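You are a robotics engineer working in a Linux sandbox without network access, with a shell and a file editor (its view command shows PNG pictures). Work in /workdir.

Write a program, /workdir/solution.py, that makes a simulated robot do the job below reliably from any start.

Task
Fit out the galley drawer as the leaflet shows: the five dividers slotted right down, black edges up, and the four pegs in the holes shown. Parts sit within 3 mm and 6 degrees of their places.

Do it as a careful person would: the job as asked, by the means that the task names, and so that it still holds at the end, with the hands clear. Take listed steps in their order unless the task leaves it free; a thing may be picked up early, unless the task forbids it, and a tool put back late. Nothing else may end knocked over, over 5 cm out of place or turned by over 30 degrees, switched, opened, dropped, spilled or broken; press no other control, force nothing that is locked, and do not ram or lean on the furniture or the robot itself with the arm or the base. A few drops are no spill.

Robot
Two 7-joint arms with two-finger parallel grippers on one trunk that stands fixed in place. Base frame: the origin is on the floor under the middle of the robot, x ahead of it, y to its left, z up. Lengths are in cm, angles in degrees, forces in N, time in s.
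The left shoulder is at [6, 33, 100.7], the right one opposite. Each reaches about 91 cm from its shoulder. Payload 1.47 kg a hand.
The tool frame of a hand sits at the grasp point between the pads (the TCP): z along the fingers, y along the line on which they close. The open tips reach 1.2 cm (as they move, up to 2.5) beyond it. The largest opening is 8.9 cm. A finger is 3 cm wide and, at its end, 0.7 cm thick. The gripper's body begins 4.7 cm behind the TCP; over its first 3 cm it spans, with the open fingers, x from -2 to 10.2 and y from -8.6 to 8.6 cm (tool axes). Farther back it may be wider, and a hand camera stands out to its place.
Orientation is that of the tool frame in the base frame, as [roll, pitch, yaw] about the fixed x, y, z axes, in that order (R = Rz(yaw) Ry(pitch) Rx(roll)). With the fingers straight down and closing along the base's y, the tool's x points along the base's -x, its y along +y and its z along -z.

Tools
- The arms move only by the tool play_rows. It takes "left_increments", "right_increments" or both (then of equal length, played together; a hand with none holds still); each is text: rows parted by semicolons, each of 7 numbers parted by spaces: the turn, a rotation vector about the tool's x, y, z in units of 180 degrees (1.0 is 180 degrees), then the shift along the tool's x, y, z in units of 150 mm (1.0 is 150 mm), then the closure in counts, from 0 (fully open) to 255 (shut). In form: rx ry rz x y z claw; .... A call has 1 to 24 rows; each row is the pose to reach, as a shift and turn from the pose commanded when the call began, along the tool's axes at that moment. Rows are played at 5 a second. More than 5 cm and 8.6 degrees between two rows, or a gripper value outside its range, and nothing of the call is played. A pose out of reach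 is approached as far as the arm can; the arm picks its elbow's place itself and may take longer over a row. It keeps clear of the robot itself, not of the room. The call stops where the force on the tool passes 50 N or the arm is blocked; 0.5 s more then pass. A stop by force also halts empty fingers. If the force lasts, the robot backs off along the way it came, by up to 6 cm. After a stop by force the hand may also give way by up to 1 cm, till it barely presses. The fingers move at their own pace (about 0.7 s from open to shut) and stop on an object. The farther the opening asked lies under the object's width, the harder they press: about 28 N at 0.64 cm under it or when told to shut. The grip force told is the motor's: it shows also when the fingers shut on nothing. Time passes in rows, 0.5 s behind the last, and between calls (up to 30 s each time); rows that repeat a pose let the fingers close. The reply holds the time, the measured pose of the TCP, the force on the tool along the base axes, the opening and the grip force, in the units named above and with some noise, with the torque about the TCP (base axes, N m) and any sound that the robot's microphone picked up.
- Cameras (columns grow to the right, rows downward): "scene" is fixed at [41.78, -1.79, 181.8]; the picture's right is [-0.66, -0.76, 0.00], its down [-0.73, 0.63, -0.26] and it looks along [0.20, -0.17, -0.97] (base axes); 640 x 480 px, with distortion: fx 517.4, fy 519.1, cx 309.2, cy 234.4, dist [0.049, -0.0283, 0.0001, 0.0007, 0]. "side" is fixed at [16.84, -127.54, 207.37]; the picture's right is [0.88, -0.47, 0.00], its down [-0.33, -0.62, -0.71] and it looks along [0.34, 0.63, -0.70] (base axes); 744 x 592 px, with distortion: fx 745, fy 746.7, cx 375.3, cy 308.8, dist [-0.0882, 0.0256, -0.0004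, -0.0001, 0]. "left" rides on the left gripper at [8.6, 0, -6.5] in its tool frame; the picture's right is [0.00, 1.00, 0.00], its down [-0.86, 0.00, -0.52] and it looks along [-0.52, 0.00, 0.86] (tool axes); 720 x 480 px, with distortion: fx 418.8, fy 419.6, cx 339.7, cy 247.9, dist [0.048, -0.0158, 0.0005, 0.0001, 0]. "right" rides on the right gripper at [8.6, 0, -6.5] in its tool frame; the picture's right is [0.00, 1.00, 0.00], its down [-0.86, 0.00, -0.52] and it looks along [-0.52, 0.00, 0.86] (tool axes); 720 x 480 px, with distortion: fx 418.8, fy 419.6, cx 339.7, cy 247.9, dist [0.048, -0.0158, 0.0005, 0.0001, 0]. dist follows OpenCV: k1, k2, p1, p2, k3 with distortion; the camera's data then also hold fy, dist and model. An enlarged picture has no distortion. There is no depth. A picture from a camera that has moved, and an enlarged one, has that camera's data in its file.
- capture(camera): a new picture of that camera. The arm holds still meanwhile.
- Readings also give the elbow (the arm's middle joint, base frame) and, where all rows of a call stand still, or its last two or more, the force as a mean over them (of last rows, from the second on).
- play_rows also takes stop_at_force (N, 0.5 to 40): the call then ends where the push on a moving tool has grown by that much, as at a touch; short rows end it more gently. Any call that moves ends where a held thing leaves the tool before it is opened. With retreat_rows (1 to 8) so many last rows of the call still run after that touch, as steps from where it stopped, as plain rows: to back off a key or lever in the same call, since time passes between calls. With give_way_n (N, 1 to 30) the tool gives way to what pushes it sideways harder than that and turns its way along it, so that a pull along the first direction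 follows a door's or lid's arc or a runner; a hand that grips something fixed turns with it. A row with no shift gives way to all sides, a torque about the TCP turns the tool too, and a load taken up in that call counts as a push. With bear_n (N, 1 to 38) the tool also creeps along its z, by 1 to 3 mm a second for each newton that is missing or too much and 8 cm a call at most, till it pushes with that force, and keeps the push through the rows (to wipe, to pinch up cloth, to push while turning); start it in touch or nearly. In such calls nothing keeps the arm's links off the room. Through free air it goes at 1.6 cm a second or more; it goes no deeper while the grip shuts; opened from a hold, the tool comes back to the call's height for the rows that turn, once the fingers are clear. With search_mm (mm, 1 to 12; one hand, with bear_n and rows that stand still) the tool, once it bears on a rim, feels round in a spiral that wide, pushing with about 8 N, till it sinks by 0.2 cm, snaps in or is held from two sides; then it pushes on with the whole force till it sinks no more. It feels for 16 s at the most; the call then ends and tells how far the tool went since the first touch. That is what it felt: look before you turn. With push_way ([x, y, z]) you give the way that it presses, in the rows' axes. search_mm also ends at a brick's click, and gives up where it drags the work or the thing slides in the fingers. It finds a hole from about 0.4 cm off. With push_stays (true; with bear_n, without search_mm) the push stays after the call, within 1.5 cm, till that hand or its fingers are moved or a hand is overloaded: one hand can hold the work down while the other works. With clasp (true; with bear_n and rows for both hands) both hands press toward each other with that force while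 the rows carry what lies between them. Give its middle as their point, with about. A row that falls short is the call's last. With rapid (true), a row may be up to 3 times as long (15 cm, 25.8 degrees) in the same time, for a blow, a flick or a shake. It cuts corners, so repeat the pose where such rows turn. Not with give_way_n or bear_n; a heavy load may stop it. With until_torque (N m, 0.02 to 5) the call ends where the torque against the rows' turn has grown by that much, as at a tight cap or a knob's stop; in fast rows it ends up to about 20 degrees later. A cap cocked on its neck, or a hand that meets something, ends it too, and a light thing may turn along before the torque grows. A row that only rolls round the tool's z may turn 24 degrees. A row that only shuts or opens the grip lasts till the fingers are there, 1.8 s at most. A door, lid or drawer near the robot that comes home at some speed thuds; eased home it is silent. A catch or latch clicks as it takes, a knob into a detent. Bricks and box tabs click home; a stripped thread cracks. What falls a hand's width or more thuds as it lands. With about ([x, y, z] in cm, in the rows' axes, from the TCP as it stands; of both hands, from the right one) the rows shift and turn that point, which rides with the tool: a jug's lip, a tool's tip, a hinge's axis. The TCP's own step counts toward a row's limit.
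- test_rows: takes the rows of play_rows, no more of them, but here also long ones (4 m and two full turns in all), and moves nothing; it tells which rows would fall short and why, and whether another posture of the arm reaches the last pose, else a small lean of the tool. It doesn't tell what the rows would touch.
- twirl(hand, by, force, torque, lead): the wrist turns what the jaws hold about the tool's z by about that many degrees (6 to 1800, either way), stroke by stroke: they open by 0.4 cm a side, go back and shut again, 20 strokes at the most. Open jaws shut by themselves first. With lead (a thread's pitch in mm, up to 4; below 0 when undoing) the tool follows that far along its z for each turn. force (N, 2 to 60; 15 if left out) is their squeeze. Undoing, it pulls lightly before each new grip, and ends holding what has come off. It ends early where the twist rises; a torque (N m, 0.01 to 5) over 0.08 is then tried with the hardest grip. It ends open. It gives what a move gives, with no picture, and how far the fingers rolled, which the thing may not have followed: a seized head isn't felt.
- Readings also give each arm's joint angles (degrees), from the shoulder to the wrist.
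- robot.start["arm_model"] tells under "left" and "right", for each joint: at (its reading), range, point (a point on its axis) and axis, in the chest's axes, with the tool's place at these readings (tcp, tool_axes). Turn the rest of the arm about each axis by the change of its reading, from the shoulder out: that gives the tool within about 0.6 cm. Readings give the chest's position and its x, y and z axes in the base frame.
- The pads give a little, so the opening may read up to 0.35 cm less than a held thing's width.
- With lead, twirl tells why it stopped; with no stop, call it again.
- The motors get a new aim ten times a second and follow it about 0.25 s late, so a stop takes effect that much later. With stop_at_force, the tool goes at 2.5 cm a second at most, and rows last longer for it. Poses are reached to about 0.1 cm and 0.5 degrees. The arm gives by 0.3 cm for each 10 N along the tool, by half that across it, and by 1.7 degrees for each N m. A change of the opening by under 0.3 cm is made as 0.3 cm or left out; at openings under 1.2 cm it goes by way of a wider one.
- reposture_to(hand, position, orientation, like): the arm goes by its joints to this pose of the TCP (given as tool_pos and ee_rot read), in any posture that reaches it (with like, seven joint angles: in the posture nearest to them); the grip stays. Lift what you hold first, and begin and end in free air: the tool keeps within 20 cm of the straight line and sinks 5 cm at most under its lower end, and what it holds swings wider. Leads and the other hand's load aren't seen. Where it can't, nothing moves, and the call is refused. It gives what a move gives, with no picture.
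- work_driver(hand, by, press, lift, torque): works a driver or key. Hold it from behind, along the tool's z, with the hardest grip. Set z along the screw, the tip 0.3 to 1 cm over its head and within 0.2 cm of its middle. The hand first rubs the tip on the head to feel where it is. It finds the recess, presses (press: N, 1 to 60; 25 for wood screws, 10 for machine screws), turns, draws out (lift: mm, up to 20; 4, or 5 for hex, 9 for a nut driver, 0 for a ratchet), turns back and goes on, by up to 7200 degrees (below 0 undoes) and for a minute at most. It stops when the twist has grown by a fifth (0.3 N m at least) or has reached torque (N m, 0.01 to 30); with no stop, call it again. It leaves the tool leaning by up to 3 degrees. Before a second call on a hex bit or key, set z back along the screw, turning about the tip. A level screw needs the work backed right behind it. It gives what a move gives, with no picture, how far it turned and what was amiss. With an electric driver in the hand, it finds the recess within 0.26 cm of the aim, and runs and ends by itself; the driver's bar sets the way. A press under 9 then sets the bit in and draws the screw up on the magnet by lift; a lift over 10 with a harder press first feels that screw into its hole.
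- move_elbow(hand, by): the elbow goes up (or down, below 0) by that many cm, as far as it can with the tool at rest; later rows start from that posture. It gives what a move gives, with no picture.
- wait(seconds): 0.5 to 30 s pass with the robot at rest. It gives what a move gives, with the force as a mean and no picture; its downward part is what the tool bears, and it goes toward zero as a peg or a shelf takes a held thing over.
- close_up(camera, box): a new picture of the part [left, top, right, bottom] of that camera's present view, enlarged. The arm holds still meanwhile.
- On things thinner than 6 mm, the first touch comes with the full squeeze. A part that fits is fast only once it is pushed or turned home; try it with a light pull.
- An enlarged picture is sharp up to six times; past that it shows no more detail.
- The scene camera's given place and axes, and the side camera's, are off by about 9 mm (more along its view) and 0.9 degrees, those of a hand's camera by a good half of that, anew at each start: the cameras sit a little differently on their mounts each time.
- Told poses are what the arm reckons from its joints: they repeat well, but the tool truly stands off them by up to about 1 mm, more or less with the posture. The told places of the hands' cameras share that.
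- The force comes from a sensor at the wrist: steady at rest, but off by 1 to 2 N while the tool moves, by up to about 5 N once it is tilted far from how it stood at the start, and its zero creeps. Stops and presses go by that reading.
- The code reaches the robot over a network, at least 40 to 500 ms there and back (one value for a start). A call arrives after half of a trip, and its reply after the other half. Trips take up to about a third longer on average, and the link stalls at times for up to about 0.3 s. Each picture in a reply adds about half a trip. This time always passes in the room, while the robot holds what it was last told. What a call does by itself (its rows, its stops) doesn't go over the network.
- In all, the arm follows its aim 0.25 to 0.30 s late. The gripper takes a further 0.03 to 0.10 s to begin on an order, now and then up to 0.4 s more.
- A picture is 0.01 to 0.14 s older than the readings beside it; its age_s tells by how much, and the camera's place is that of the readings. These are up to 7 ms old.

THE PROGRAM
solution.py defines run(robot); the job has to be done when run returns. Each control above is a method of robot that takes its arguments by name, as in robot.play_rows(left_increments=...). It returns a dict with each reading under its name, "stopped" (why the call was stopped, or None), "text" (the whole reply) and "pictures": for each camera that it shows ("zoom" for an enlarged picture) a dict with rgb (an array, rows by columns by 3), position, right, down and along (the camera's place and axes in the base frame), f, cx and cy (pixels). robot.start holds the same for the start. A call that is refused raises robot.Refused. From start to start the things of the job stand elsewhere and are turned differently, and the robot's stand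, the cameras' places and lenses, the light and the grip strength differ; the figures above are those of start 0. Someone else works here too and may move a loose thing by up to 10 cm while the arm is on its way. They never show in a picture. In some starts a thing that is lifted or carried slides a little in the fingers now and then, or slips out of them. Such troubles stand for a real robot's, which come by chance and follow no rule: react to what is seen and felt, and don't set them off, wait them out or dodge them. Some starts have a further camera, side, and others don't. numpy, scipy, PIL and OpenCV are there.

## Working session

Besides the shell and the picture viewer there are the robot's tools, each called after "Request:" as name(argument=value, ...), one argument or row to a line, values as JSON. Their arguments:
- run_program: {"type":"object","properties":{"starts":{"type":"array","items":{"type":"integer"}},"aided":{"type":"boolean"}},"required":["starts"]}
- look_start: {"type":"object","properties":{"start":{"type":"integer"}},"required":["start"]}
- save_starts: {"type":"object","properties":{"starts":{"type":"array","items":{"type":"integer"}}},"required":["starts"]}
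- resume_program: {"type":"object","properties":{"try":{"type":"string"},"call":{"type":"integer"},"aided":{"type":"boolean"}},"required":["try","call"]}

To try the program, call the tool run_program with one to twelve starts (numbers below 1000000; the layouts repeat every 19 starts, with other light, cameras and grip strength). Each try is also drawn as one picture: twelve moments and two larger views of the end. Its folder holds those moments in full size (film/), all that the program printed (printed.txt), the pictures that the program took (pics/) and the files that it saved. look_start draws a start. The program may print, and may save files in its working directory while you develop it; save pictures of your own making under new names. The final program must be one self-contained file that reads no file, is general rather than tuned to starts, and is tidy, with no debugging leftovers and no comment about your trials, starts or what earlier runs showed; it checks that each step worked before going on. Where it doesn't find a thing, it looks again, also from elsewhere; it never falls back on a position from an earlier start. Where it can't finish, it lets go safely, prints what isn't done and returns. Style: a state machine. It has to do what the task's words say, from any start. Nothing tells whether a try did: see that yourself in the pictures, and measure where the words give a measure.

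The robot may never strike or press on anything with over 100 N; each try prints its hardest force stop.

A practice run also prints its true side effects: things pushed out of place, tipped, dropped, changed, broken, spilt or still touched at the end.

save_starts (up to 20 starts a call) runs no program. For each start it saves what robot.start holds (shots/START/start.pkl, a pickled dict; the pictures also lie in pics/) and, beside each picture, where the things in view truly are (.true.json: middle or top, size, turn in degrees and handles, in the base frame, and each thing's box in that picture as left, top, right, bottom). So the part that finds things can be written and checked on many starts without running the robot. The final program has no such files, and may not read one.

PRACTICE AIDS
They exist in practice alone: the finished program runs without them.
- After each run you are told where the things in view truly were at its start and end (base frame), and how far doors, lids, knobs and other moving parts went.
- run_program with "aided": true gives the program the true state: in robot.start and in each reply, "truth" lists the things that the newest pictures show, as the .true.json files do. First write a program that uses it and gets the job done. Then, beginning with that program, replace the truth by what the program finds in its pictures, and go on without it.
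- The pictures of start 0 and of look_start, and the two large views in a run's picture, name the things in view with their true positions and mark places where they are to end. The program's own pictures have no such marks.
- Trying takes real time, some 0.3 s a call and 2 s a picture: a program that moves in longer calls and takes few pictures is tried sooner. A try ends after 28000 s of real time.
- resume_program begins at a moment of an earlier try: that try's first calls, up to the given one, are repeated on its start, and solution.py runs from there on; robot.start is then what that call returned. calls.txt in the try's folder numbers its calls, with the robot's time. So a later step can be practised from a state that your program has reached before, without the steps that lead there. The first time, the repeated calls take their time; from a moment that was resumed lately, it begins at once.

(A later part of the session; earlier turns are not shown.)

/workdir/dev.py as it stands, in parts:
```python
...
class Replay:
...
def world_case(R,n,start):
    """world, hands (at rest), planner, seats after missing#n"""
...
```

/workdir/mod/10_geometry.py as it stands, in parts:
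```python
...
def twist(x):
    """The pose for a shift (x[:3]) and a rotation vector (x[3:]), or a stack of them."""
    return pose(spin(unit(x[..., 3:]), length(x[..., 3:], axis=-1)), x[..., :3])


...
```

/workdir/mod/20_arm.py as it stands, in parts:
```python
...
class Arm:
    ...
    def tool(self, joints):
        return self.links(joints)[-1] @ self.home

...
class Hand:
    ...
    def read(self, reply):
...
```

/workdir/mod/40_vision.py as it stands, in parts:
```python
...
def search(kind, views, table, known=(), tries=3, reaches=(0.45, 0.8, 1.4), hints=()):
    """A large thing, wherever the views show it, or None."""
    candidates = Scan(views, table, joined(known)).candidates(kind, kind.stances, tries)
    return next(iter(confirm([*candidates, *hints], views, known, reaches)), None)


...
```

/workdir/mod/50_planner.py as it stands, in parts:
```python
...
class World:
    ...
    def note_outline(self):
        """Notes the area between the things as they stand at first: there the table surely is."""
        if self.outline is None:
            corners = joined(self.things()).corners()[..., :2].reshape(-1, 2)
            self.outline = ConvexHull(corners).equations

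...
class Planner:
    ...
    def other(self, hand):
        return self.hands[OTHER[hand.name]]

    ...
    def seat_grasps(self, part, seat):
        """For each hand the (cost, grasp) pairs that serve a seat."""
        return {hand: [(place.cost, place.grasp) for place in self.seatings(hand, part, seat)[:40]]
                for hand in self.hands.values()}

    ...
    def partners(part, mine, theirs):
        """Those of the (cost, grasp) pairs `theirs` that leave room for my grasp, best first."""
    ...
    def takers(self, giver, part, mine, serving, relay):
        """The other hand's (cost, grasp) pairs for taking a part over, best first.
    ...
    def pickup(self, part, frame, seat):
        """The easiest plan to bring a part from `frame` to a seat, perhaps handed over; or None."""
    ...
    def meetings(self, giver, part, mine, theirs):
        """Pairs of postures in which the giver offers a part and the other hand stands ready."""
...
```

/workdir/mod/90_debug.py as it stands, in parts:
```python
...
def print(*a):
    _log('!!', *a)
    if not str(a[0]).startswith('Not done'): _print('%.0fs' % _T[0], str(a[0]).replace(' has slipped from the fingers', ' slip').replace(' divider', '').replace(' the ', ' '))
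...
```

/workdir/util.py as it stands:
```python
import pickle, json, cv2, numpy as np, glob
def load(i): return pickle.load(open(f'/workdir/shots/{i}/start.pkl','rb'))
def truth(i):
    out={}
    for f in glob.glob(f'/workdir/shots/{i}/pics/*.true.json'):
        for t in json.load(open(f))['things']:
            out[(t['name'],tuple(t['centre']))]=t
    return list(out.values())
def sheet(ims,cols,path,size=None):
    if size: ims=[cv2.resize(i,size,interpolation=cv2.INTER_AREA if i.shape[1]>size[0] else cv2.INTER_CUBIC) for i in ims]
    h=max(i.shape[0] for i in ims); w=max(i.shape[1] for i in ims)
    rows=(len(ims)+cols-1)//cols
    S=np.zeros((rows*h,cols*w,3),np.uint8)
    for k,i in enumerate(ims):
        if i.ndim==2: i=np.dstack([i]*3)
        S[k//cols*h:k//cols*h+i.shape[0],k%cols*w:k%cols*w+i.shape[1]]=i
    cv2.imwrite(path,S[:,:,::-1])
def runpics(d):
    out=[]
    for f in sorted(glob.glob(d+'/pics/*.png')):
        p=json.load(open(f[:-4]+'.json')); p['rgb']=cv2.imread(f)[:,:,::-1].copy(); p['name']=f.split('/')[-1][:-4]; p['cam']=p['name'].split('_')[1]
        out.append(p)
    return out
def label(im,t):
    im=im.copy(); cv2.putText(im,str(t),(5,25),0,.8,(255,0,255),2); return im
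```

Request:
run_program(
  starts=[94,95,96,97,98,99,100,101,102,103,111,130],
)

```text
start 94: the program ran to its end; ended at 764 s after 492 calls; force stops 0; side effects: none; picture: runs/026_start94/film.png
truly, at the start (base frame, cm): galley drawer middle [70.8, -5.0, 77.9], turned -89.0 degrees; cross divider middle [78.5, 30.9, 76.9], turned -12.0 degrees; cross divider middle [77.4, 26.0, 76.9], turned -12.0 degrees; cross divider middle [76.4, 21.1, 76.9], turned -12.0 degrees; comb divider middle [71.3, -27.9, 76.9], turned 1.0 degrees; comb divider middle [71.4, -32.9, 76.9], turned 1.0 degrees; bowl peg middle [56.9, -46.4, 77.5], turned -86.0 degrees; bowl peg middle [60.3, -51.8, 77.5], turned -12.0 degrees; bowl peg middle [64.9, -50.6, 77.5], turned -141.0 degrees; bowl peg middle [87.1, -47.3, 77.5], turned 11.0 degrees
truly, at the end (base frame, cm): galley drawer middle [69.4, -5.2, 77.9], turned -90.0 degrees; cross divider middle [70.5, -3.2, 78.1], turned 0.0 degrees; cross divider middle [70.5, -9.2, 78.1], turned 0.0 degrees; cross divider middle [70.5, -15.2, 78.1], turned 0.0 degrees; comb divider middle [66.9, -11.6, 78.1], turned -90.0 degrees; comb divider middle [74.1, -11.6, 78.1], turned -90.0 degrees; bowl peg middle [74.4, 8.3, 78.1], turned 20.0 degrees; bowl peg middle [74.4, 1.3, 78.1], turned 49.0 degrees; bowl peg middle [66.4, 8.3, 78.1], turned -34.0 degrees; bowl peg middle [66.4, 1.3, 78.1], turned 102.0 degrees
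END t=764 cpu=127 setbacks=0 open=0

start 95: the program ran to its end; ended at 1492 s after 825 calls; force stops 0; side effects: none; picture: runs/026_start95/film.png
truly, at the start (base frame, cm): galley drawer middle [70.3, -9.8, 77.9], turned -91.0 degrees; cross divider middle [74.7, 25.1, 76.9], turned 0.0 degrees; cross divider middle [74.6, 20.1, 76.9], turned 0.0 degrees; cross divider middle [74.6, 15.1, 76.9], turned 0.0 degrees; comb divider middle [72.0, -33.0, 76.9], turned 0.0 degrees; comb divider middle [72.0, -38.0, 76.9], turned 0.0 degrees; bowl peg middle [62.9, -52.7, 77.5], turned 5.0 degrees; bowl peg middle [73.6, -49.2, 77.5], turned -3.0 degrees; bowl peg middle [74.9, -54.4, 77.5], turned 72.0 degrees; bowl peg middle [89.7, -42.7, 77.5], turned 134.0 degrees; parts board middle [72.0, -38.5, 74.9], turned -90.0 degrees
truly, at the end (base frame, cm): galley drawer middle [69.0, -9.3, 77.9], turned -94.0 degrees; cross divider middle [69.9, -13.4, 78.1], turned -4.0 degrees; cross divider middle [70.3, -7.4, 78.1], turned -4.0 degrees; cross divider middle [69.5, -19.3, 78.1], turned -4.0 degrees; comb divider middle [73.3, -15.9, 78.1], turned -94.0 degrees; comb divider middle [66.1, -15.5, 78.1], turned -94.0 degrees; bowl peg middle [74.9, 3.9, 78.1], turned 106.0 degrees; bowl peg middle [74.5, -3.1, 78.1], turned 84.0 degrees; bowl peg middle [66.9, 4.4, 78.1], turned 172.0 degrees; bowl peg middle [66.5, -2.6, 78.1], turned -167.0 degrees
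776s carry: peg slip
END t=1492 cpu=196 setbacks=3 open=0

start 96: the program ran to its end; ended at 917 s after 487 calls; force stops 0; side effects: none; picture: runs/026_start96/film.png
truly, at the start (base frame, cm): galley drawer middle [71.5, 12.1, 77.9], turned -90.0 degrees; cross divider middle [73.5, 47.4, 76.9], turned -12.0 degrees; cross divider middle [72.5, 42.5, 76.9], turned -12.0 degrees; cross divider middle [71.4, 37.7, 76.9], turned -12.0 degrees; comb divider middle [72.0, -13.0, 76.9], turned 0.0 degrees; comb divider middle [72.0, -18.0, 76.9], turned 0.0 degrees; bowl peg middle [56.3, -18.9, 77.5], turned -137.0 degrees; bowl peg middle [70.1, -33.2, 77.5], turned -102.0 degrees; bowl peg middle [66.0, -31.8, 77.5], turned -90.0 degrees; bowl peg middle [88.8, -24.5, 77.5], turned 8.0 degrees
truly, at the end (base frame, cm): galley drawer middle [70.1, 12.0, 77.9], turned -92.0 degrees; cross divider middle [71.2, 14.0, 78.1], turned -2.0 degrees; cross divider middle [71.0, 8.0, 78.1], turned -2.0 degrees; cross divider middle [70.8, 2.0, 78.1], turned -2.0 degrees; comb divider middle [67.3, 5.7, 78.1], turned -92.0 degrees; comb divider middle [74.6, 5.5, 78.1], turned -92.0 degrees; bowl peg middle [75.5, 25.4, 78.1], turned -3.0 degrees; bowl peg middle [67.5, 25.6, 78.1], turned -13.0 degrees; bowl peg middle [75.3, 18.4, 78.1], turned -17.0 degrees; bowl peg middle [67.3, 18.6, 78.1], turned 97.0 degrees
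END t=916 cpu=125 setbacks=0 open=0

start 97: the program ran to its end; ended at 1000 s after 494 calls; force stops 0; side effects: none; picture: runs/026_start97/film.png
truly, at the start (base frame, cm): galley drawer middle [72.3, 9.8, 77.9], turned -87.0 degrees; cross divider middle [66.6, 47.6, 76.9], turned 5.0 degrees; cross divider middle [67.1, 42.6, 76.9], turned 5.0 degrees; cross divider middle [67.5, 37.7, 76.9], turned 5.0 degrees; comb divider middle [72.0, -13.0, 76.9], turned 0.0 degrees; comb divider middle [72.0, -18.0, 76.9], turned 0.0 degrees; bowl peg middle [60.6, -30.1, 77.5], turned -108.0 degrees; bowl peg middle [72.1, -33.0, 77.5], turned -38.0 degrees; bowl peg middle [75.0, -24.3, 78.3], turned -90.0 degrees; bowl peg middle [88.3, -25.1, 75.0], turned -92.0 degrees
truly, at the end (base frame, cm): galley drawer middle [71.0, 9.6, 77.9], turned -88.0 degrees; cross divider middle [71.9, 11.7, 78.1], turned 3.0 degrees; cross divider middle [72.4, -0.3, 78.1], turned 3.0 degrees; cross divider middle [72.2, 5.7, 78.1], turned 3.0 degrees; comb divider middle [75.9, 3.5, 78.1], turned -88.0 degrees; comb divider middle [68.7, 3.2, 78.1], turned -88.0 degrees; bowl peg middle [75.4, 23.3, 78.1], turned -150.0 degrees; bowl peg middle [75.8, 16.4, 78.1], turned 25.0 degrees; bowl peg middle [67.4, 23.0, 78.1], turned 2.0 degrees; bowl peg middle [67.8, 16.0, 78.1], turned 134.0 degrees; parts board middle [67.1, 42.6, 74.9], turned -85.0 degrees
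END t=998 cpu=127 setbacks=0 open=0

start 98: the program ran to its end; ended at 947 s after 568 calls; force stops 0; side effects: none; picture: runs/026_start98/film.png
truly, at the start (base frame, cm): galley drawer middle [72.9, 5.8, 77.9], turned -93.0 degrees; cross divider middle [75.2, 42.6, 76.9], turned 13.0 degrees; cross divider middle [76.3, 37.7, 76.9], turned 13.0 degrees; cross divider middle [77.4, 32.8, 76.9], turned 13.0 degrees; comb divider middle [73.8, -17.4, 76.9], turned 2.0 degrees; comb divider middle [74.0, -22.4, 76.9], turned 2.0 degrees; bowl peg middle [60.6, -38.7, 77.5], turned 99.0 degrees; bowl peg middle [68.7, -34.6, 77.5], turned 67.0 degrees; bowl peg middle [76.1, -35.3, 77.5], turned -95.0 degrees; bowl peg middle [80.1, -40.6, 77.5], turned 25.0 degrees
truly, at the end (base frame, cm): galley drawer middle [71.4, 5.9, 77.9], turned -93.0 degrees; cross divider middle [71.9, -4.1, 78.1], turned -3.0 degrees; cross divider middle [72.2, 1.9, 78.1], turned -3.0 degrees; cross divider middle [72.5, 7.9, 78.1], turned -3.0 degrees; comb divider middle [68.5, -0.3, 78.1], turned -93.0 degrees; comb divider middle [75.7, -0.7, 78.1], turned -93.0 degrees; bowl peg middle [77.1, 19.2, 78.1], turned 172.0 degrees; bowl peg middle [76.8, 12.2, 78.1], turned 139.0 degrees; bowl peg middle [69.1, 19.6, 78.1], turned -8.0 degrees; bowl peg middle [68.8, 12.6, 78.1], turned 112.0 degrees
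314s carry: cross slip
END t=947 cpu=172 setbacks=1 open=0

start 99: the program ran to its end; ended at 882 s after 472 calls; force stops 0; side effects: none; picture: runs/026_start99/film.png
truly, at the start (base frame, cm): galley drawer middle [68.6, 6.2, 77.9], turned -84.0 degrees; cross divider middle [74.4, 40.7, 76.9], turned -3.0 degrees; cross divider middle [74.1, 35.7, 76.9], turned -3.0 degrees; cross divider middle [73.9, 30.7, 76.9], turned -3.0 degrees; comb divider middle [72.0, -18.0, 76.9], turned 0.0 degrees; comb divider middle [72.0, -23.0, 76.9], turned 0.0 degrees; bowl peg middle [69.4, -43.1, 77.5], turned 146.0 degrees; bowl peg middle [55.8, -24.0, 77.5], turned -137.0 degrees; bowl peg middle [88.9, -27.2, 77.5], turned 24.0 degrees; bowl peg middle [80.6, -39.8, 77.5], turned -65.0 degrees; parts board middle [72.0, -23.5, 74.9], turned -90.0 degrees
truly, at the end (base frame, cm): galley drawer middle [67.1, 5.7, 77.9], turned -84.0 degrees; cross divider middle [68.0, 7.8, 78.1], turned 6.0 degrees; cross divider middle [68.6, 1.8, 78.1], turned 6.0 degrees; cross divider middle [69.2, -4.1, 78.1], turned 6.0 degrees; comb divider middle [65.3, -0.9, 78.1], turned -84.0 degrees; comb divider middle [72.4, -0.1, 78.1], turned -84.0 degrees; bowl peg middle [71.4, 12.8, 78.1], turned -114.0 degrees; bowl peg middle [70.7, 19.7, 78.1], turned -56.0 degrees; bowl peg middle [63.5, 11.9, 78.1], turned 120.0 degrees; bowl peg middle [62.7, 18.9, 78.1], turned 31.0 degrees
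END t=881 cpu=127 setbacks=0 open=0

start 100: the program ran to its end; ended at 888 s after 521 calls; force stops 0; side effects: none; picture: runs/026_start100/film.png
truly, at the start (base frame, cm): galley drawer middle [73.1, 10.7, 77.9], turned -84.0 degrees; cross divider middle [74.7, 44.2, 76.9], turned -1.0 degrees; cross divider middle [74.7, 39.2, 76.9], turned -1.0 degrees; cross divider middle [74.6, 34.2, 76.9], turned -1.0 degrees; comb divider middle [72.0, -13.0, 76.9], turned 0.0 degrees; comb divider middle [72.0, -18.0, 76.9], turned 0.0 degrees; bowl peg middle [56.5, -15.6, 77.5], turned 46.0 degrees; bowl peg middle [65.2, -30.9, 75.0], turned -179.0 degrees; bowl peg middle [69.9, -30.9, 77.5], turned -139.0 degrees; bowl peg middle [90.7, -24.6, 77.5], turned -167.0 degrees
truly, at the end (base frame, cm): galley drawer middle [71.6, 10.4, 77.9], turned -85.0 degrees; cross divider middle [72.4, 12.5, 78.1], turned 5.0 degrees; cross divider middle [73.0, 6.5, 78.1], turned 5.0 degrees; cross divider middle [73.5, 0.5, 78.1], turned 5.0 degrees; comb divider middle [76.7, 4.4, 78.1], turned -85.0 degrees; comb divider middle [69.6, 3.9, 78.1], turned -85.0 degrees; bowl peg middle [75.4, 24.3, 78.1], turned 6.0 degrees; bowl peg middle [68.1, 16.6, 78.1], turned -28.0 degrees; bowl peg middle [76.0, 17.3, 78.1], turned -74.0 degrees; bowl peg middle [67.4, 23.6, 78.1], turned -72.0 degrees
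END t=887 cpu=132 setbacks=0 open=0

start 101: the program ran to its end; ended at 869 s after 578 calls; force stops 0; side effects: none; picture: runs/026_start101/film.png
truly, at the start (base frame, cm): galley drawer middle [70.6, 10.3, 77.9], turned -84.0 degrees; cross divider middle [74.2, 48.1, 76.9], turned -15.0 degrees; cross divider middle [72.9, 43.3, 76.9], turned -15.0 degrees; cross divider middle [71.6, 38.4, 76.9], turned -15.0 degrees; comb divider middle [72.0, -13.0, 76.9], turned 0.0 degrees; comb divider middle [72.0, -18.0, 76.9], turned 0.0 degrees; bowl peg middle [56.2, -26.3, 77.5], turned 4.0 degrees; bowl peg middle [65.6, -33.6, 77.5], turned -154.0 degrees; bowl peg middle [86.3, -32.0, 77.5], turned -63.0 degrees; bowl peg middle [91.9, -17.9, 77.5], turned -143.0 degrees
truly, at the end (base frame, cm): galley drawer middle [69.2, 10.3, 77.9], turned -86.0 degrees; cross divider middle [70.1, 12.4, 78.1], turned 4.0 degrees; cross divider middle [70.6, 6.4, 78.1], turned 4.0 degrees; cross divider middle [71.0, 0.5, 78.1], turned 4.0 degrees; comb divider middle [67.2, 3.8, 78.1], turned -86.0 degrees; comb divider middle [74.3, 4.3, 78.1], turned -86.0 degrees; bowl peg middle [73.1, 24.2, 78.1], turned 145.0 degrees; bowl peg middle [73.7, 17.2, 78.1], turned -74.0 degrees; bowl peg middle [65.2, 23.6, 78.1], turned 32.0 degrees; bowl peg middle [65.8, 16.6, 78.1], turned -50.0 degrees
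END t=869 cpu=133 setbacks=0 open=0

start 102: the program ran to its end; ended at 795 s after 476 calls; force stops 0; side effects: none; picture: runs/026_start102/film.png
truly, at the start (base frame, cm): galley drawer middle [67.9, 11.0, 77.9], turned -88.0 degrees; cross divider middle [75.9, 48.5, 76.9], turned -28.0 degrees; cross divider middle [73.6, 44.1, 76.9], turned -28.0 degrees; cross divider middle [71.2, 39.7, 76.9], turned -28.0 degrees; comb divider middle [72.0, -13.0, 76.9], turned 0.0 degrees; comb divider middle [72.0, -18.0, 76.9], turned 0.0 degrees; bowl peg middle [57.5, -25.0, 77.5], turned 13.0 degrees; bowl peg middle [66.9, -31.4, 77.5], turned -54.0 degrees; bowl peg middle [83.3, -34.8, 77.5], turned 134.0 degrees; bowl peg middle [79.3, -29.0, 77.5], turned 4.0 degrees
truly, at the end (base frame, cm): galley drawer middle [66.3, 10.6, 77.9], turned -88.0 degrees; cross divider middle [67.4, 12.7, 78.1], turned 2.0 degrees; cross divider middle [67.6, 6.7, 78.1], turned 2.0 degrees; cross divider middle [67.8, 0.7, 78.1], turned 2.0 degrees; comb divider middle [64.1, 4.2, 78.1], turned -88.0 degrees; comb divider middle [71.2, 4.5, 78.1], turned -88.0 degrees; bowl peg middle [70.8, 24.3, 78.1], turned 90.0 degrees; bowl peg middle [71.1, 17.3, 78.1], turned 22.0 degrees; bowl peg middle [63.1, 17.0, 78.1], turned -134.0 degrees; bowl peg middle [62.8, 24.0, 78.1], turned 97.0 degrees
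END t=794 cpu=128 setbacks=0 open=0

start 103: the program ran to its end; ended at 834 s after 528 calls; force stops 0; side effects: none; picture: runs/026_start103/film.png
truly, at the start (base frame, cm): galley drawer middle [70.9, -0.4, 77.9], turned -87.0 degrees; cross divider middle [75.0, 38.4, 76.9], turned -3.0 degrees; cross divider middle [74.8, 33.4, 76.9], turned -3.0 degrees; cross divider middle [74.6, 28.5, 76.9], turned -3.0 degrees; comb divider middle [72.0, -23.0, 76.9], turned 0.0 degrees; comb divider middle [72.0, -28.0, 76.9], turned 0.0 degrees; bowl peg middle [56.3, -26.0, 77.5], turned -164.0 degrees; bowl peg middle [65.7, -40.3, 77.5], turned -49.0 degrees; bowl peg middle [75.1, -39.9, 77.5], turned 96.0 degrees; bowl peg middle [92.6, -31.4, 77.5], turned -63.0 degrees
truly, at the end (base frame, cm): galley drawer middle [69.2, -0.7, 77.9], turned -88.0 degrees; cross divider middle [70.3, 1.4, 78.1], turned 2.0 degrees; cross divider middle [70.5, -4.6, 78.1], turned 2.0 degrees; cross divider middle [70.7, -10.6, 78.1], turned 2.0 degrees; comb divider middle [67.0, -7.1, 78.1], turned -89.0 degrees; comb divider middle [74.2, -6.9, 78.1], turned -88.0 degrees; bowl peg middle [73.8, 13.0, 78.1], turned -87.0 degrees; bowl peg middle [74.1, 6.0, 78.1], turned 13.0 degrees; bowl peg middle [65.8, 12.7, 78.1], turned -167.0 degrees; bowl peg middle [66.1, 5.7, 78.1], turned 31.0 degrees
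END t=833 cpu=128 setbacks=0 open=0

start 111: the program ran to its end; ended at 790 s after 491 calls; force stops 0; side effects: none; picture: runs/026_start111/film.png
truly, at the start (base frame, cm): galley drawer middle [68.1, -7.8, 77.9], turned -93.0 degrees; cross divider middle [73.1, 29.3, 76.9], turned 19.0 degrees; cross divider middle [74.8, 24.6, 76.9], turned 19.0 degrees; cross divider middle [76.5, 19.9, 76.9], turned 19.0 degrees; comb divider middle [71.0, -31.8, 76.9], turned 0.0 degrees; comb divider middle [71.1, -36.8, 76.9], turned 0.0 degrees; bowl peg middle [57.3, -52.7, 77.5], turned -171.0 degrees; bowl peg middle [56.9, -48.1, 77.5], turned -91.0 degrees; bowl peg middle [62.3, -52.3, 77.5], turned -108.0 degrees; bowl peg middle [78.4, -48.8, 77.5], turned -90.0 degrees; parts board middle [71.1, -37.3, 74.9], turned -90.0 degrees
truly, at the end (base frame, cm): galley drawer middle [68.4, -6.8, 77.9], turned -94.0 degrees; cross divider middle [68.7, -16.8, 78.1], turned -4.0 degrees; cross divider middle [69.2, -10.8, 78.1], turned -4.0 degrees; cross divider middle [69.6, -4.8, 78.1], turned -5.0 degrees; comb divider middle [72.6, -13.5, 78.1], turned -95.0 degrees; comb divider middle [65.4, -12.9, 78.1], turned -94.0 degrees; bowl peg middle [66.0, -0.1, 78.1], turned -85.0 degrees; bowl peg middle [66.5, 6.9, 78.1], turned 54.0 degrees; bowl peg middle [74.0, -0.6, 78.1], turned -38.0 degrees; bowl peg middle [74.5, 6.4, 78.1], turned 10.0 degrees; parts board middle [71.1, -37.3, 74.9], turned -90.0 degrees
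END t=790 cpu=125 setbacks=0 open=0

start 130: the program ran to its end; ended at 705 s after 470 calls; force stops 0; side effects: none; picture: runs/026_start130/film.png
truly, at the start (base frame, cm): galley drawer middle [68.1, -7.8, 77.9], turned -93.0 degrees; cross divider middle [73.1, 29.3, 76.9], turned 19.0 degrees; cross divider middle [74.8, 24.6, 76.9], turned 19.0 degrees; cross divider middle [76.5, 19.9, 76.9], turned 19.0 degrees; comb divider middle [71.0, -31.8, 76.9], turned 0.0 degrees; comb divider middle [71.1, -36.8, 76.9], turned 0.0 degrees; bowl peg middle [57.3, -52.7, 77.5], turned -171.0 degrees; bowl peg middle [56.9, -48.1, 77.5], turned -91.0 degrees; bowl peg middle [62.3, -52.3, 77.5], turned -108.0 degrees; bowl peg middle [78.4, -48.8, 77.5], turned -90.0 degrees; parts board middle [74.8, 24.6, 74.9], turned -71.0 degrees
truly, at the end (base frame, cm): galley drawer middle [68.3, -7.5, 77.9], turned -93.0 degrees; cross divider middle [68.7, -17.5, 78.1], turned -3.0 degrees; cross divider middle [69.1, -11.5, 78.1], turned -3.0 degrees; cross divider middle [69.4, -5.5, 78.1], turned -3.0 degrees; comb divider middle [72.5, -14.1, 78.1], turned -93.0 degrees; comb divider middle [65.4, -13.7, 78.1], turned -93.0 degrees; bowl peg middle [65.7, -0.8, 78.1], turned -84.0 degrees; bowl peg middle [66.1, 6.2, 78.1], turned 55.0 degrees; bowl peg middle [73.7, -1.3, 78.1], turned -36.0 degrees; bowl peg middle [74.1, 5.7, 78.1], turned 11.0 degrees; parts board middle [71.1, -37.3, 74.9], turned -90.0 degrees
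END t=705 cpu=124 setbacks=0 open=0
```

```bash
cd /workdir; python - <<'E'
import re,glob
for f in sorted(glob.glob('runs/026_*/log.txt')):
    n=0;low=[];ref=0;fal=0
    for l in open(f):
        m=re.search(r'repose (\w+) (\w+) \[\s*(\S+)\s+(\S+)\s+(\S+?)\s*\]',l)
        if m:
            x,y,z=map(float,m.groups()[2:]); n+=1; fal+=m.group(2)=='False'
            if x<26 or z<80: low.append((l.split()[0],x,y,z))
        ref+='REFUSED' in l
    print(f[5:-8],n,'refused',ref,'false',fal,low[:6])
E
G='STATE (pick|hand_over|set_down|move|drag)|missing|!!|SLIP|STOP' ./st 26 95 700 1500
```

```text
026_start100 238 refused 0 false 0 []
026_start101 227 refused 3 false 0 []
026_start102 212 refused 3 false 2 []
026_start103 214 refused 0 false 0 []
026_start111 226 refused 0 false 0 [('230.0', 50.0, -31.0, 79.0)]
026_start130 209 refused 0 false 0 []
026_start94 209 refused 4 false 0 []
026_start95 446 refused 0 false 0 [('188.9', 48.0, 20.0, 78.0), ('231.5', 49.0, 20.0, 79.0)]
026_start96 225 refused 3 false 0 []
026_start97 222 refused 1 false 0 []
026_start98 275 refused 1 false 0 []
026_start99 213 refused 0 false 0 []
 729.1 STOP play_rows stopped in row 9 (right hand): the force on the tool changed by as much as was asked; the commanded pose now lies on the row's line, as far along as the tool got
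 756.4 STATE pick right peg at (-6.5, -4) cost 3.2 tool [-0.81 0. 3.55] [0.57 -0. -0.82] W2.0+1.4 [90. -42.7 77.3] t1
 776.0 SLIP in reposture_to ('left', array([35. , 43.1, 100.9]), array([0.17, -0. , -0.98])) ('right', array([85. , -28. , 90.7]), array([0.54, 0.23, -0.81]))
 776.0 !! carry: the peg has slipped from the fingers
 854.5 missing#80 6s v138-152 peg[85.7 -27.9 74.8] t90 565/872/14
 854.5 STATE move_drawer left [-3. 4.] cost 2.3 tool [-13. -12.15 6.49] [0. -0. -1.] W2.7+1.4 [70.5 -10.2 74.] t0
 973.5 missing#87 9s v158-172 peg[85.7 -27.9 74.9] t90 694/1049/14
 973.5 STATE pick right peg at (-6.5, -4) cost 19.7 tool [-1.26 -1.1 0.] [1. -0. -0.] W7.0+1.4 GRAZE [85.7 -27.9 74.9] t90
1010.4 STATE hand_over
1054.5 STATE hand_over
1054.5 STATE set_down
1068.8 STOP play_rows stopped in row 9 (left hand): the force on the tool changed by as much as was asked; the commanded pose now lies on the row's line, as far along as the tool got
1149.9 missing#96 7s v180-194 peg[81. 19.8 76.7] t90 623/899/13
1149.9 STATE pick left peg at (-6.5, -4) cost 18.8 tool [-1.26 1.1 0.] [1. -0. -0.] W7.0+1.4 GRAZE [81. 19.8 76.7] t90
1183.7 STATE hand_over
1218.4 STATE hand_over
1218.4 STATE set_down
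1236.9 STOP play_rows stopped in row 5 (right hand): the force on the tool changed by as much as was asked; the commanded pose now lies on the row's line, as far along as the tool got
1321.6 missing#105 6s v202-216 peg[71.9 -38.4 76.8] t91 690/1001/14
1321.6 STATE pick right peg at (-6.5, -4) cost 9.9 tool [-1.96 0. -2.8] [1. -0. -0.] W2.0+1.4 GRAZE [71.9 -38.4 76.8] t91
1354.8 STATE hand_over
1438.4 STATE move_drawer left [2.38 -3.13] cost 2.2 tool [-13. -12.15 6.49] [0. -0. -1.] W2.7+1.4 [67.7 -6.5 74.] t0
1491.5 missing#124 0s v241-247
```

```bash
cd /workdir; G='.' W=200 ./st 26 95 973 1060 | cut -c1-190 | head -60; grep -n "def world_case" -A22 dev.py; sed -n 1,80p tmp/dry.py
```

```text
 973.5 repose right True [35. -43. 101.] dq 0 w 8.86
 973.5 repose right True [35. -43. 101.] dq 0 w 8.86
 973.5 fit#83 [158, 159, 160, 161, 162, 163, 164, 165, 166, 167, 168, 169, 170, 171, 172] drawe 1606/1677/15 d=[-0.01 0.01 0. 0. 0. 0.]
 973.5 fit#84 [158, 159, 160, 161, 163, 168, 169, 171, 172] parts 1041/1169/6 d=[0.04 0.06 -0. -0. 0. -0.2]
 973.5 fit#85 [158, 159, 161, 162, 163, 164, 165, 166, 167, 168, 169, 170, 171, 172] parts 2078/2370/14 d=[-0.01 -0.04 -0. 0. 0. -0.11]
 973.5 fit#86 [158, 159, 160, 161, 162, 163, 164, 165, 166, 167, 168, 169, 170, 171, 172] drawe 1599/1677/15 d=[0.01 -0.01 -0. 0. 0. 0.] comb 475/569/14 d=[0.09 0.02 -0.08 0.02 0.03 -0.19] c
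 973.5 missing#87 9s v158-172 peg[85.7 -27.9 74.9] t90 694/1049/14
 973.5 STATE choose
 973.5 STATE pick right peg at (-6.5, -4) cost 19.7 tool [-1.26 -1.1 0.] [1. -0. -0.] W7.0+1.4 GRAZE [85.7 -27.9 74.9] t90
 990.6 grip right 8.4 -> 8.42 [0.2 -0.4 -0.5]
 993.3 repose right True [62. -39. 101.] dq 3 w 8.42
 996.0 repose right True [83. -29. 83.] dq 1 w 8.42
 996.0 repose right True [83. -29. 83.] dq 1 w 8.42
 997.3 fit#88 [173, 174, 175] peg 105/128/2 d=[-0.08 0.02 0.01 -0.12 -0.04 0.3]
 999.9 slide right True to [82.68 -29.02 82.57] err [0.04 0.09 0.02] rot 0.20 F [-0.6 -0.4 -1.] w 8.42 slack 6.4
1004.4 slide right True to [85.95 -27.77 76.51] err [0.03 -0.05 0.03] rot 0.33 F [-0.5 -0.4 -0.8] w 8.42 slack 2.8
1005.6 grip right 6.2 -> 7.06 [-0.3 -0.6 -0.8]
1006.6 grip right 0 -> 7.06 [-0.6 -0.6 -0.8]
1010.4 slide right True to [85.98 -27.85 83.76] err [-0.01 0. -0.1] rot 0.10 F [-0.5 -0.4 -1.3] w 7.06 slack 3.1
1010.4 STATE carry
1010.4 STATE hand_over
1013.1 grip left 3.4 -> 3.38 [0.8 -1.5 -0.4]
1015.1 repose right True [85. -28. 89.] dq 2 w 7.06
1017.7 repose right True [79. -24. 87.] dq 0 w 7.06
1019.6 repose right True [73. -19. 88.] dq 1 w 7.06
1019.6 repose right True [73. -19. 88.] dq 1 w 7.06
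1021.4 repose right True [67. -14. 91.] dq 1 w 7.06
1023.2 repose right True [61. -10. 97.] dq 1 w 7.06
1023.2 repose right True [61. -10. 97.] dq 1 w 7.06
1023.2 repose right True [61. -10. 97.] dq 1 w 7.06
1025.1 repose right True [62. -10. 92.] dq 0 w 7.06
1028.2 repose left True [53. 25. 100.] dq 2 w 3.38
1030.4 repose left True [63. -1. 96.] dq 1 w 3.38
1030.4 repose left True [63. -1. 96.] dq 1 w 3.38
1031.7 fit#89 [176, 177, 178, 179] peg 113/133/3 d=[-0.01 0.02 0.14 -0.15 1.17 0.97]
1031.7 fit#90 [176, 177, 178, 179] peg 103/120/3 d=[-0.09 0.03 0.09 1.1 2.02 1.82]
1031.7 fit#91 [176, 177, 178, 179] peg 104/122/3 d=[-0. 0.01 0. 0.12 -0.1 -0.44]
1035.2 slide left True to [62.95 -0.48 95.84] err [0.02 -0.02 0.03] rot 0.18 F [0.2 -1.9 -0.9] w 3.38 slack 10.4
1039.7 slide left True to [61.99 -6.47 92.35] err [0.02 0.06 -0.08] rot 0.18 F [0.1 -1.8 -1.] w 3.38 slack 10.1
1041.6 grip left 0 -> 2.02 [-0.3 -0.4 -0.7]
1043.6 grip right 8.4 -> 8.42 [-1.5 -1.6 -2.3]
1047.2 slide right True to [64.64 -14.78 95.12] err [-0.05 0.01 0.04] rot 0.00 F [-1.6 -1.2 -2.3] w 8.42 slack 1.8
1049.0 repose right True [61. -22. 100.] dq 2 w 8.42
1051.0 repose right True [54. -32. 104.] dq 2 w 8.42
1051.0 repose right True [54. -32. 104.] dq 2 w 8.42
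1052.8 repose right True [44. -40. 105.] dq 1 w 8.42
1054.5 repose right True [35. -43. 101.] dq 0 w 8.42
1054.5 repose right True [35. -43. 101.] dq 0 w 8.42
1054.5 repose right True [35. -43. 101.] dq 0 w 8.42
1054.5 STATE carry
1054.5 STATE hand_over
1054.5 STATE set_down
1058.1 repose left True [70. 6. 90.] dq 0 w 2.02
103:def world_case(R,n,start):
104-    """world, hands (at rest), planner, seats after missing#n"""
105-    f=R.F[n]; w=World(); w.table=f['table']; seats=divider_seats()+[Seat(Peg,x,y) for y in (4,-4) for x in (-13.5,-6.5)]
106-    for t in [mk(*x) for x in f['known']+f['found']]:
107-        if type(t) is Drawer: w.drawer=t
108-        elif type(t) is Leaflet: w.leaflet=t
109-        elif type(t) is Board: w.boards.append(t)
110-        else: w.parts.append(t)
111-    for p in w.parts:
112-        for s in seats:
113-            if s.holds(p,w.drawer): p.seat=s
114-    w.note_boards()
115-    s=load(start%19); hands={h:Hand(h,s) for h in HANDS}; pl=Planner(w,hands)
116-    for h in hands.values(): put(h,pl.rest(h))
117-    return w,hands,pl,[s for s in seats if all(p.seat is not s for p in w.parts)]
118-def put(h,q):
119-    h.joints=np.array(q); h.tool=h.arm.tool(h.joints)
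120-    if h.part: h.part.pose=h.tool@h.hold
# dry run of the job's handling states, without vision
exec(open('/workdir/tmp/blib.py').read())
class Seen:
    good=True; share=1
class FakeRig:
    fixed={}
    def __init__(s,hands): s.hands=hands; s.moves=0; s.notes=[]
    def settle(s): pass
    def look(s,*a): return None
    def grip(s,h,o):
        h.claw=int(255*(1-o/FULL_OPENING)); h.opening=s.job.width if getattr(s.job,'closing',0) else o; return h.opening
    def repose_by(s,h,*route): put(h,route[-1]); s.moves+=len(route); return True
    def slide(s,h,goal,step=1,touch=None,**k):
        for T in [h.tool@twist(untwist(inverse(h.tool)@goal)*k/4) for k in (1,2,3,4)][:0]+[goal]:
            q=h.arm.postures(T)
            if not len(q): s.notes.append('UNREACH'); return False
            q=q[length(q-h.joints,axis=1).argmin()]
            if abs(q-h.joints).max()>50: s.notes.append('JUMP%.0f'%abs(q-h.joints).max())
            put(h,q)
        return True
_m=measure; measure=lambda views,*a: _m(views,*a) if views[0] else Seen
class Dry(Job):
    def __init__(s,w,P,seats):
        s.world,s.planner,s.hands=w,P,P.hands; s.rig=FakeRig(P.hands); s.rig.job=s
        s.seats=seats; s.spare_seats=[Seat(Peg,*h) for h in Drawer.HOLES if (h[0]==-10 or abs(h[1])!=4) and h[0]>-13 and h[1]<=0]
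        s.lost_at=None; s.drawer_shift=pose(); s.setbacks=s.shoves=0; s.helped=False
    def fixed_views(s,*a): return []
    def close_on(s,hand,thing,frame,grasp): s.width=grasp.held.width; s.closing=1; Job.close_on(s,hand,thing,frame,grasp); s.closing=0
    def measure_held(s,*a): pass
    def plan_drawer_move(s,goal): return False
    def insert(s):
        h=s.holder; part=h.part; g=s.present_grasp()
        s.rig.slide(h,s.world.drawer.pose@s.seat_turn@inverse(h.hold)); part.seat=s.plan.goal; s.withdraw(h,g,SEAT_PLAY); s.park(); s.world.put_drawer(s.world.drawer.pose)
        return None if s.target.seat in s.seats and not s.loose(Cross)+s.loose(Comb) or type(s.target) is not Peg and s.target.seat else s.choose
    def let_go(s,h):
        part=h.part; g=s.present_grasp(); s.rig.slide(h,shifted(h.tool,-LIFT*Z)); s.withdraw(h,g,PICK_PLAY); low=part.boxes().corners()[...,2].min()-s.world.table; part.pose=shifted(part.pose,-(low if low<1.5 else low-1.8)*Z); s.rig.notes.append('rest%s t%.0f'%(part.position.round(1),angle_between(part.pose[:3,2],Z)))
    def drag(s):
        part=s.plan.part; T=part.pose; s.width=0; Job.drag(s)
        if type(part) is Peg:
            by=part.position-T[:3,3]; ax=unit(T[:3,2]*(1,1,0)); part.pose=shifted(T,(by+ax*dot(by,ax))/2)
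        return s.find_parts
    def move_drawer(s): s.world.slide_drawer(s.plan.goal); return s.choose
    def find_parts(s): s.park(); return s.choose
def dry(n,case=None):
    w,P,part,seat=case or restore(n); w.outline=None; T=part.pose; part.pose=w.drawer.pose; w.note_outline(); part.pose=T
    have={tuple(p.seat.frame[:2,3]):p.seat for p in w.parts if p.seat}
    seats=[have.get(tuple(s.frame[:2,3]),s) for s in divider_seats()+[Seat(Peg,u,v) for v in(4,-4) for u in(-13.5,-6.5)]]
    j=Dry(w,P,seats); j.target=part; st=j.choose; o=[]; t0=time.time(); d=pd(w,part)
    for _ in range(70):
        nm=st.__name__
        if nm=='pick': o.append(('' if j.plan.part is part else '*'+j.plan.part.name[:3])+j.plan.access.hand.name[0]+gd(j.plan.access.grasp,type(part))+('t' if j.plan.access.play<1 else '')+'c%.0f'%j.plan.cost)
        elif nm=='move_drawer': o.append('ROOM%s'%untwist(j.plan.goal@inverse(pose(w.drawer.pose[:3,:3]))@pose(position=-w.drawer.position*0))[5:].round(0)+str((j.plan.goal-w.drawer.pose)[:2,3].round()))
        elif nm=='drag': o.append('DRAG%s'%(j.plan.goal-j.plan.access.frame)[:2,3].round(1))
        elif nm not in('choose','carry','find_parts'): o.append({'hand_over':'H','insert':'ok'}.get(nm,nm.upper()))
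        try: st=st()
        except Setback as e: o.append('FAIL '+str(e)); break
        if not st: break
    else: o.append('FAIL loop')
    print(n,'' if case else B[n][0],d,'|',*o,*j.rig.notes,'m%d %.0fs'%(j.rig.moves,time.time()-t0),flush=True)
if __name__=='__main__':
    for n in range(int(sys.argv[1]),len(B),int(sys.argv[2])) if sys.argv[1]!='n' else map(int,sys.argv[2:]): dry(n)
```

```bash
cd /workdir; cat > tmp/h.py <<'E'
exec(open('/workdir/dev.py').read())
import time
R=Replay(26,95)
w,hands,P,seats=world_case(R,87,95); w.note_outline()
part=[p for p in w.parts if not p.seat][0]; seat=seats[0]; print(seat, part.position)
t=time.time(); plan=P.pickup(part,part.pose,seat); print(plan.cost, plan.access.hand.name, plan.access.grasp.tool[:3,3], time.time()-t)
g=plan.access.hand; mine=plan.access.grasp.held; tk=P.other(g)
serving=P.seat_grasps(part,seat); print({h.name:len(v) for h,v in serving.items()})
for relay in (0,1):
  for cost,th in P.takers(g,part,mine,serving,relay):
    t=time.time(); a=any(P.meetings(g,part,mine,th)); t1=time.time()-t
    nxt=P.takers(tk,part,th,serving,False)
    print(relay,'%.1f'%cost,th.tool[:3,3].round(1),th.tool[:3,2].round(2),th.tool[:3,0].round(1),a,'%.2fs'%t1,len(nxt),[int(any(P.meetings(tk,part,th,x))) for _,x in nxt])
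E
OMP_NUM_THREADS=1 python tmp/h.py
```

```text
peg at (-6.5, -4) in the drawer [ 85.73 -27.9   74.85]
19.683429299371262 right [-1.26 -1.1   0.  ] 0.7736499309539795
{'left': 18, 'right': 19}
1 9.5 [ 0.5  0.8 -1.7] [-0.32 -0.56  0.77] [0.4 0.7 0.6] True 0.08s 6 [1, 1, 1, 1, 1, 1]
1 9.5 [ 0.5  0.8 -1.7] [-0.32 -0.56  0.77] [-0.4 -0.7 -0.6] True 0.07s 6 [1, 1, 1, 1, 1, 1]
```

```bash
cd /workdir; cat >> tmp/h.py <<'E'
th=P.takers(g,part,mine,serving,1)[0][1]
rng=np.random.default_rng(0)
print([round(c,2) for c,_ in P.partners(part,th,[(0,x) for _,x in serving[g]])])
for k in range(12):
    d=twist(np.r_[rng.normal(size=3)*0.06,rng.normal(size=3)*0.3]); m=th._replace(tool=th.tool@d,back=th.back@d)
    print(len(P.partners(part,m,serving[g])),end=' ')
E
OMP_NUM_THREADS=1 python tmp/h.py | tail -2
```

```text
[np.float64(1.44), np.float64(1.44), np.float64(1.44), np.float64(1.44), np.float64(1.67), np.float64(1.67)]
6 4 8 5 4 6 6 0 0 6 6 0 
```

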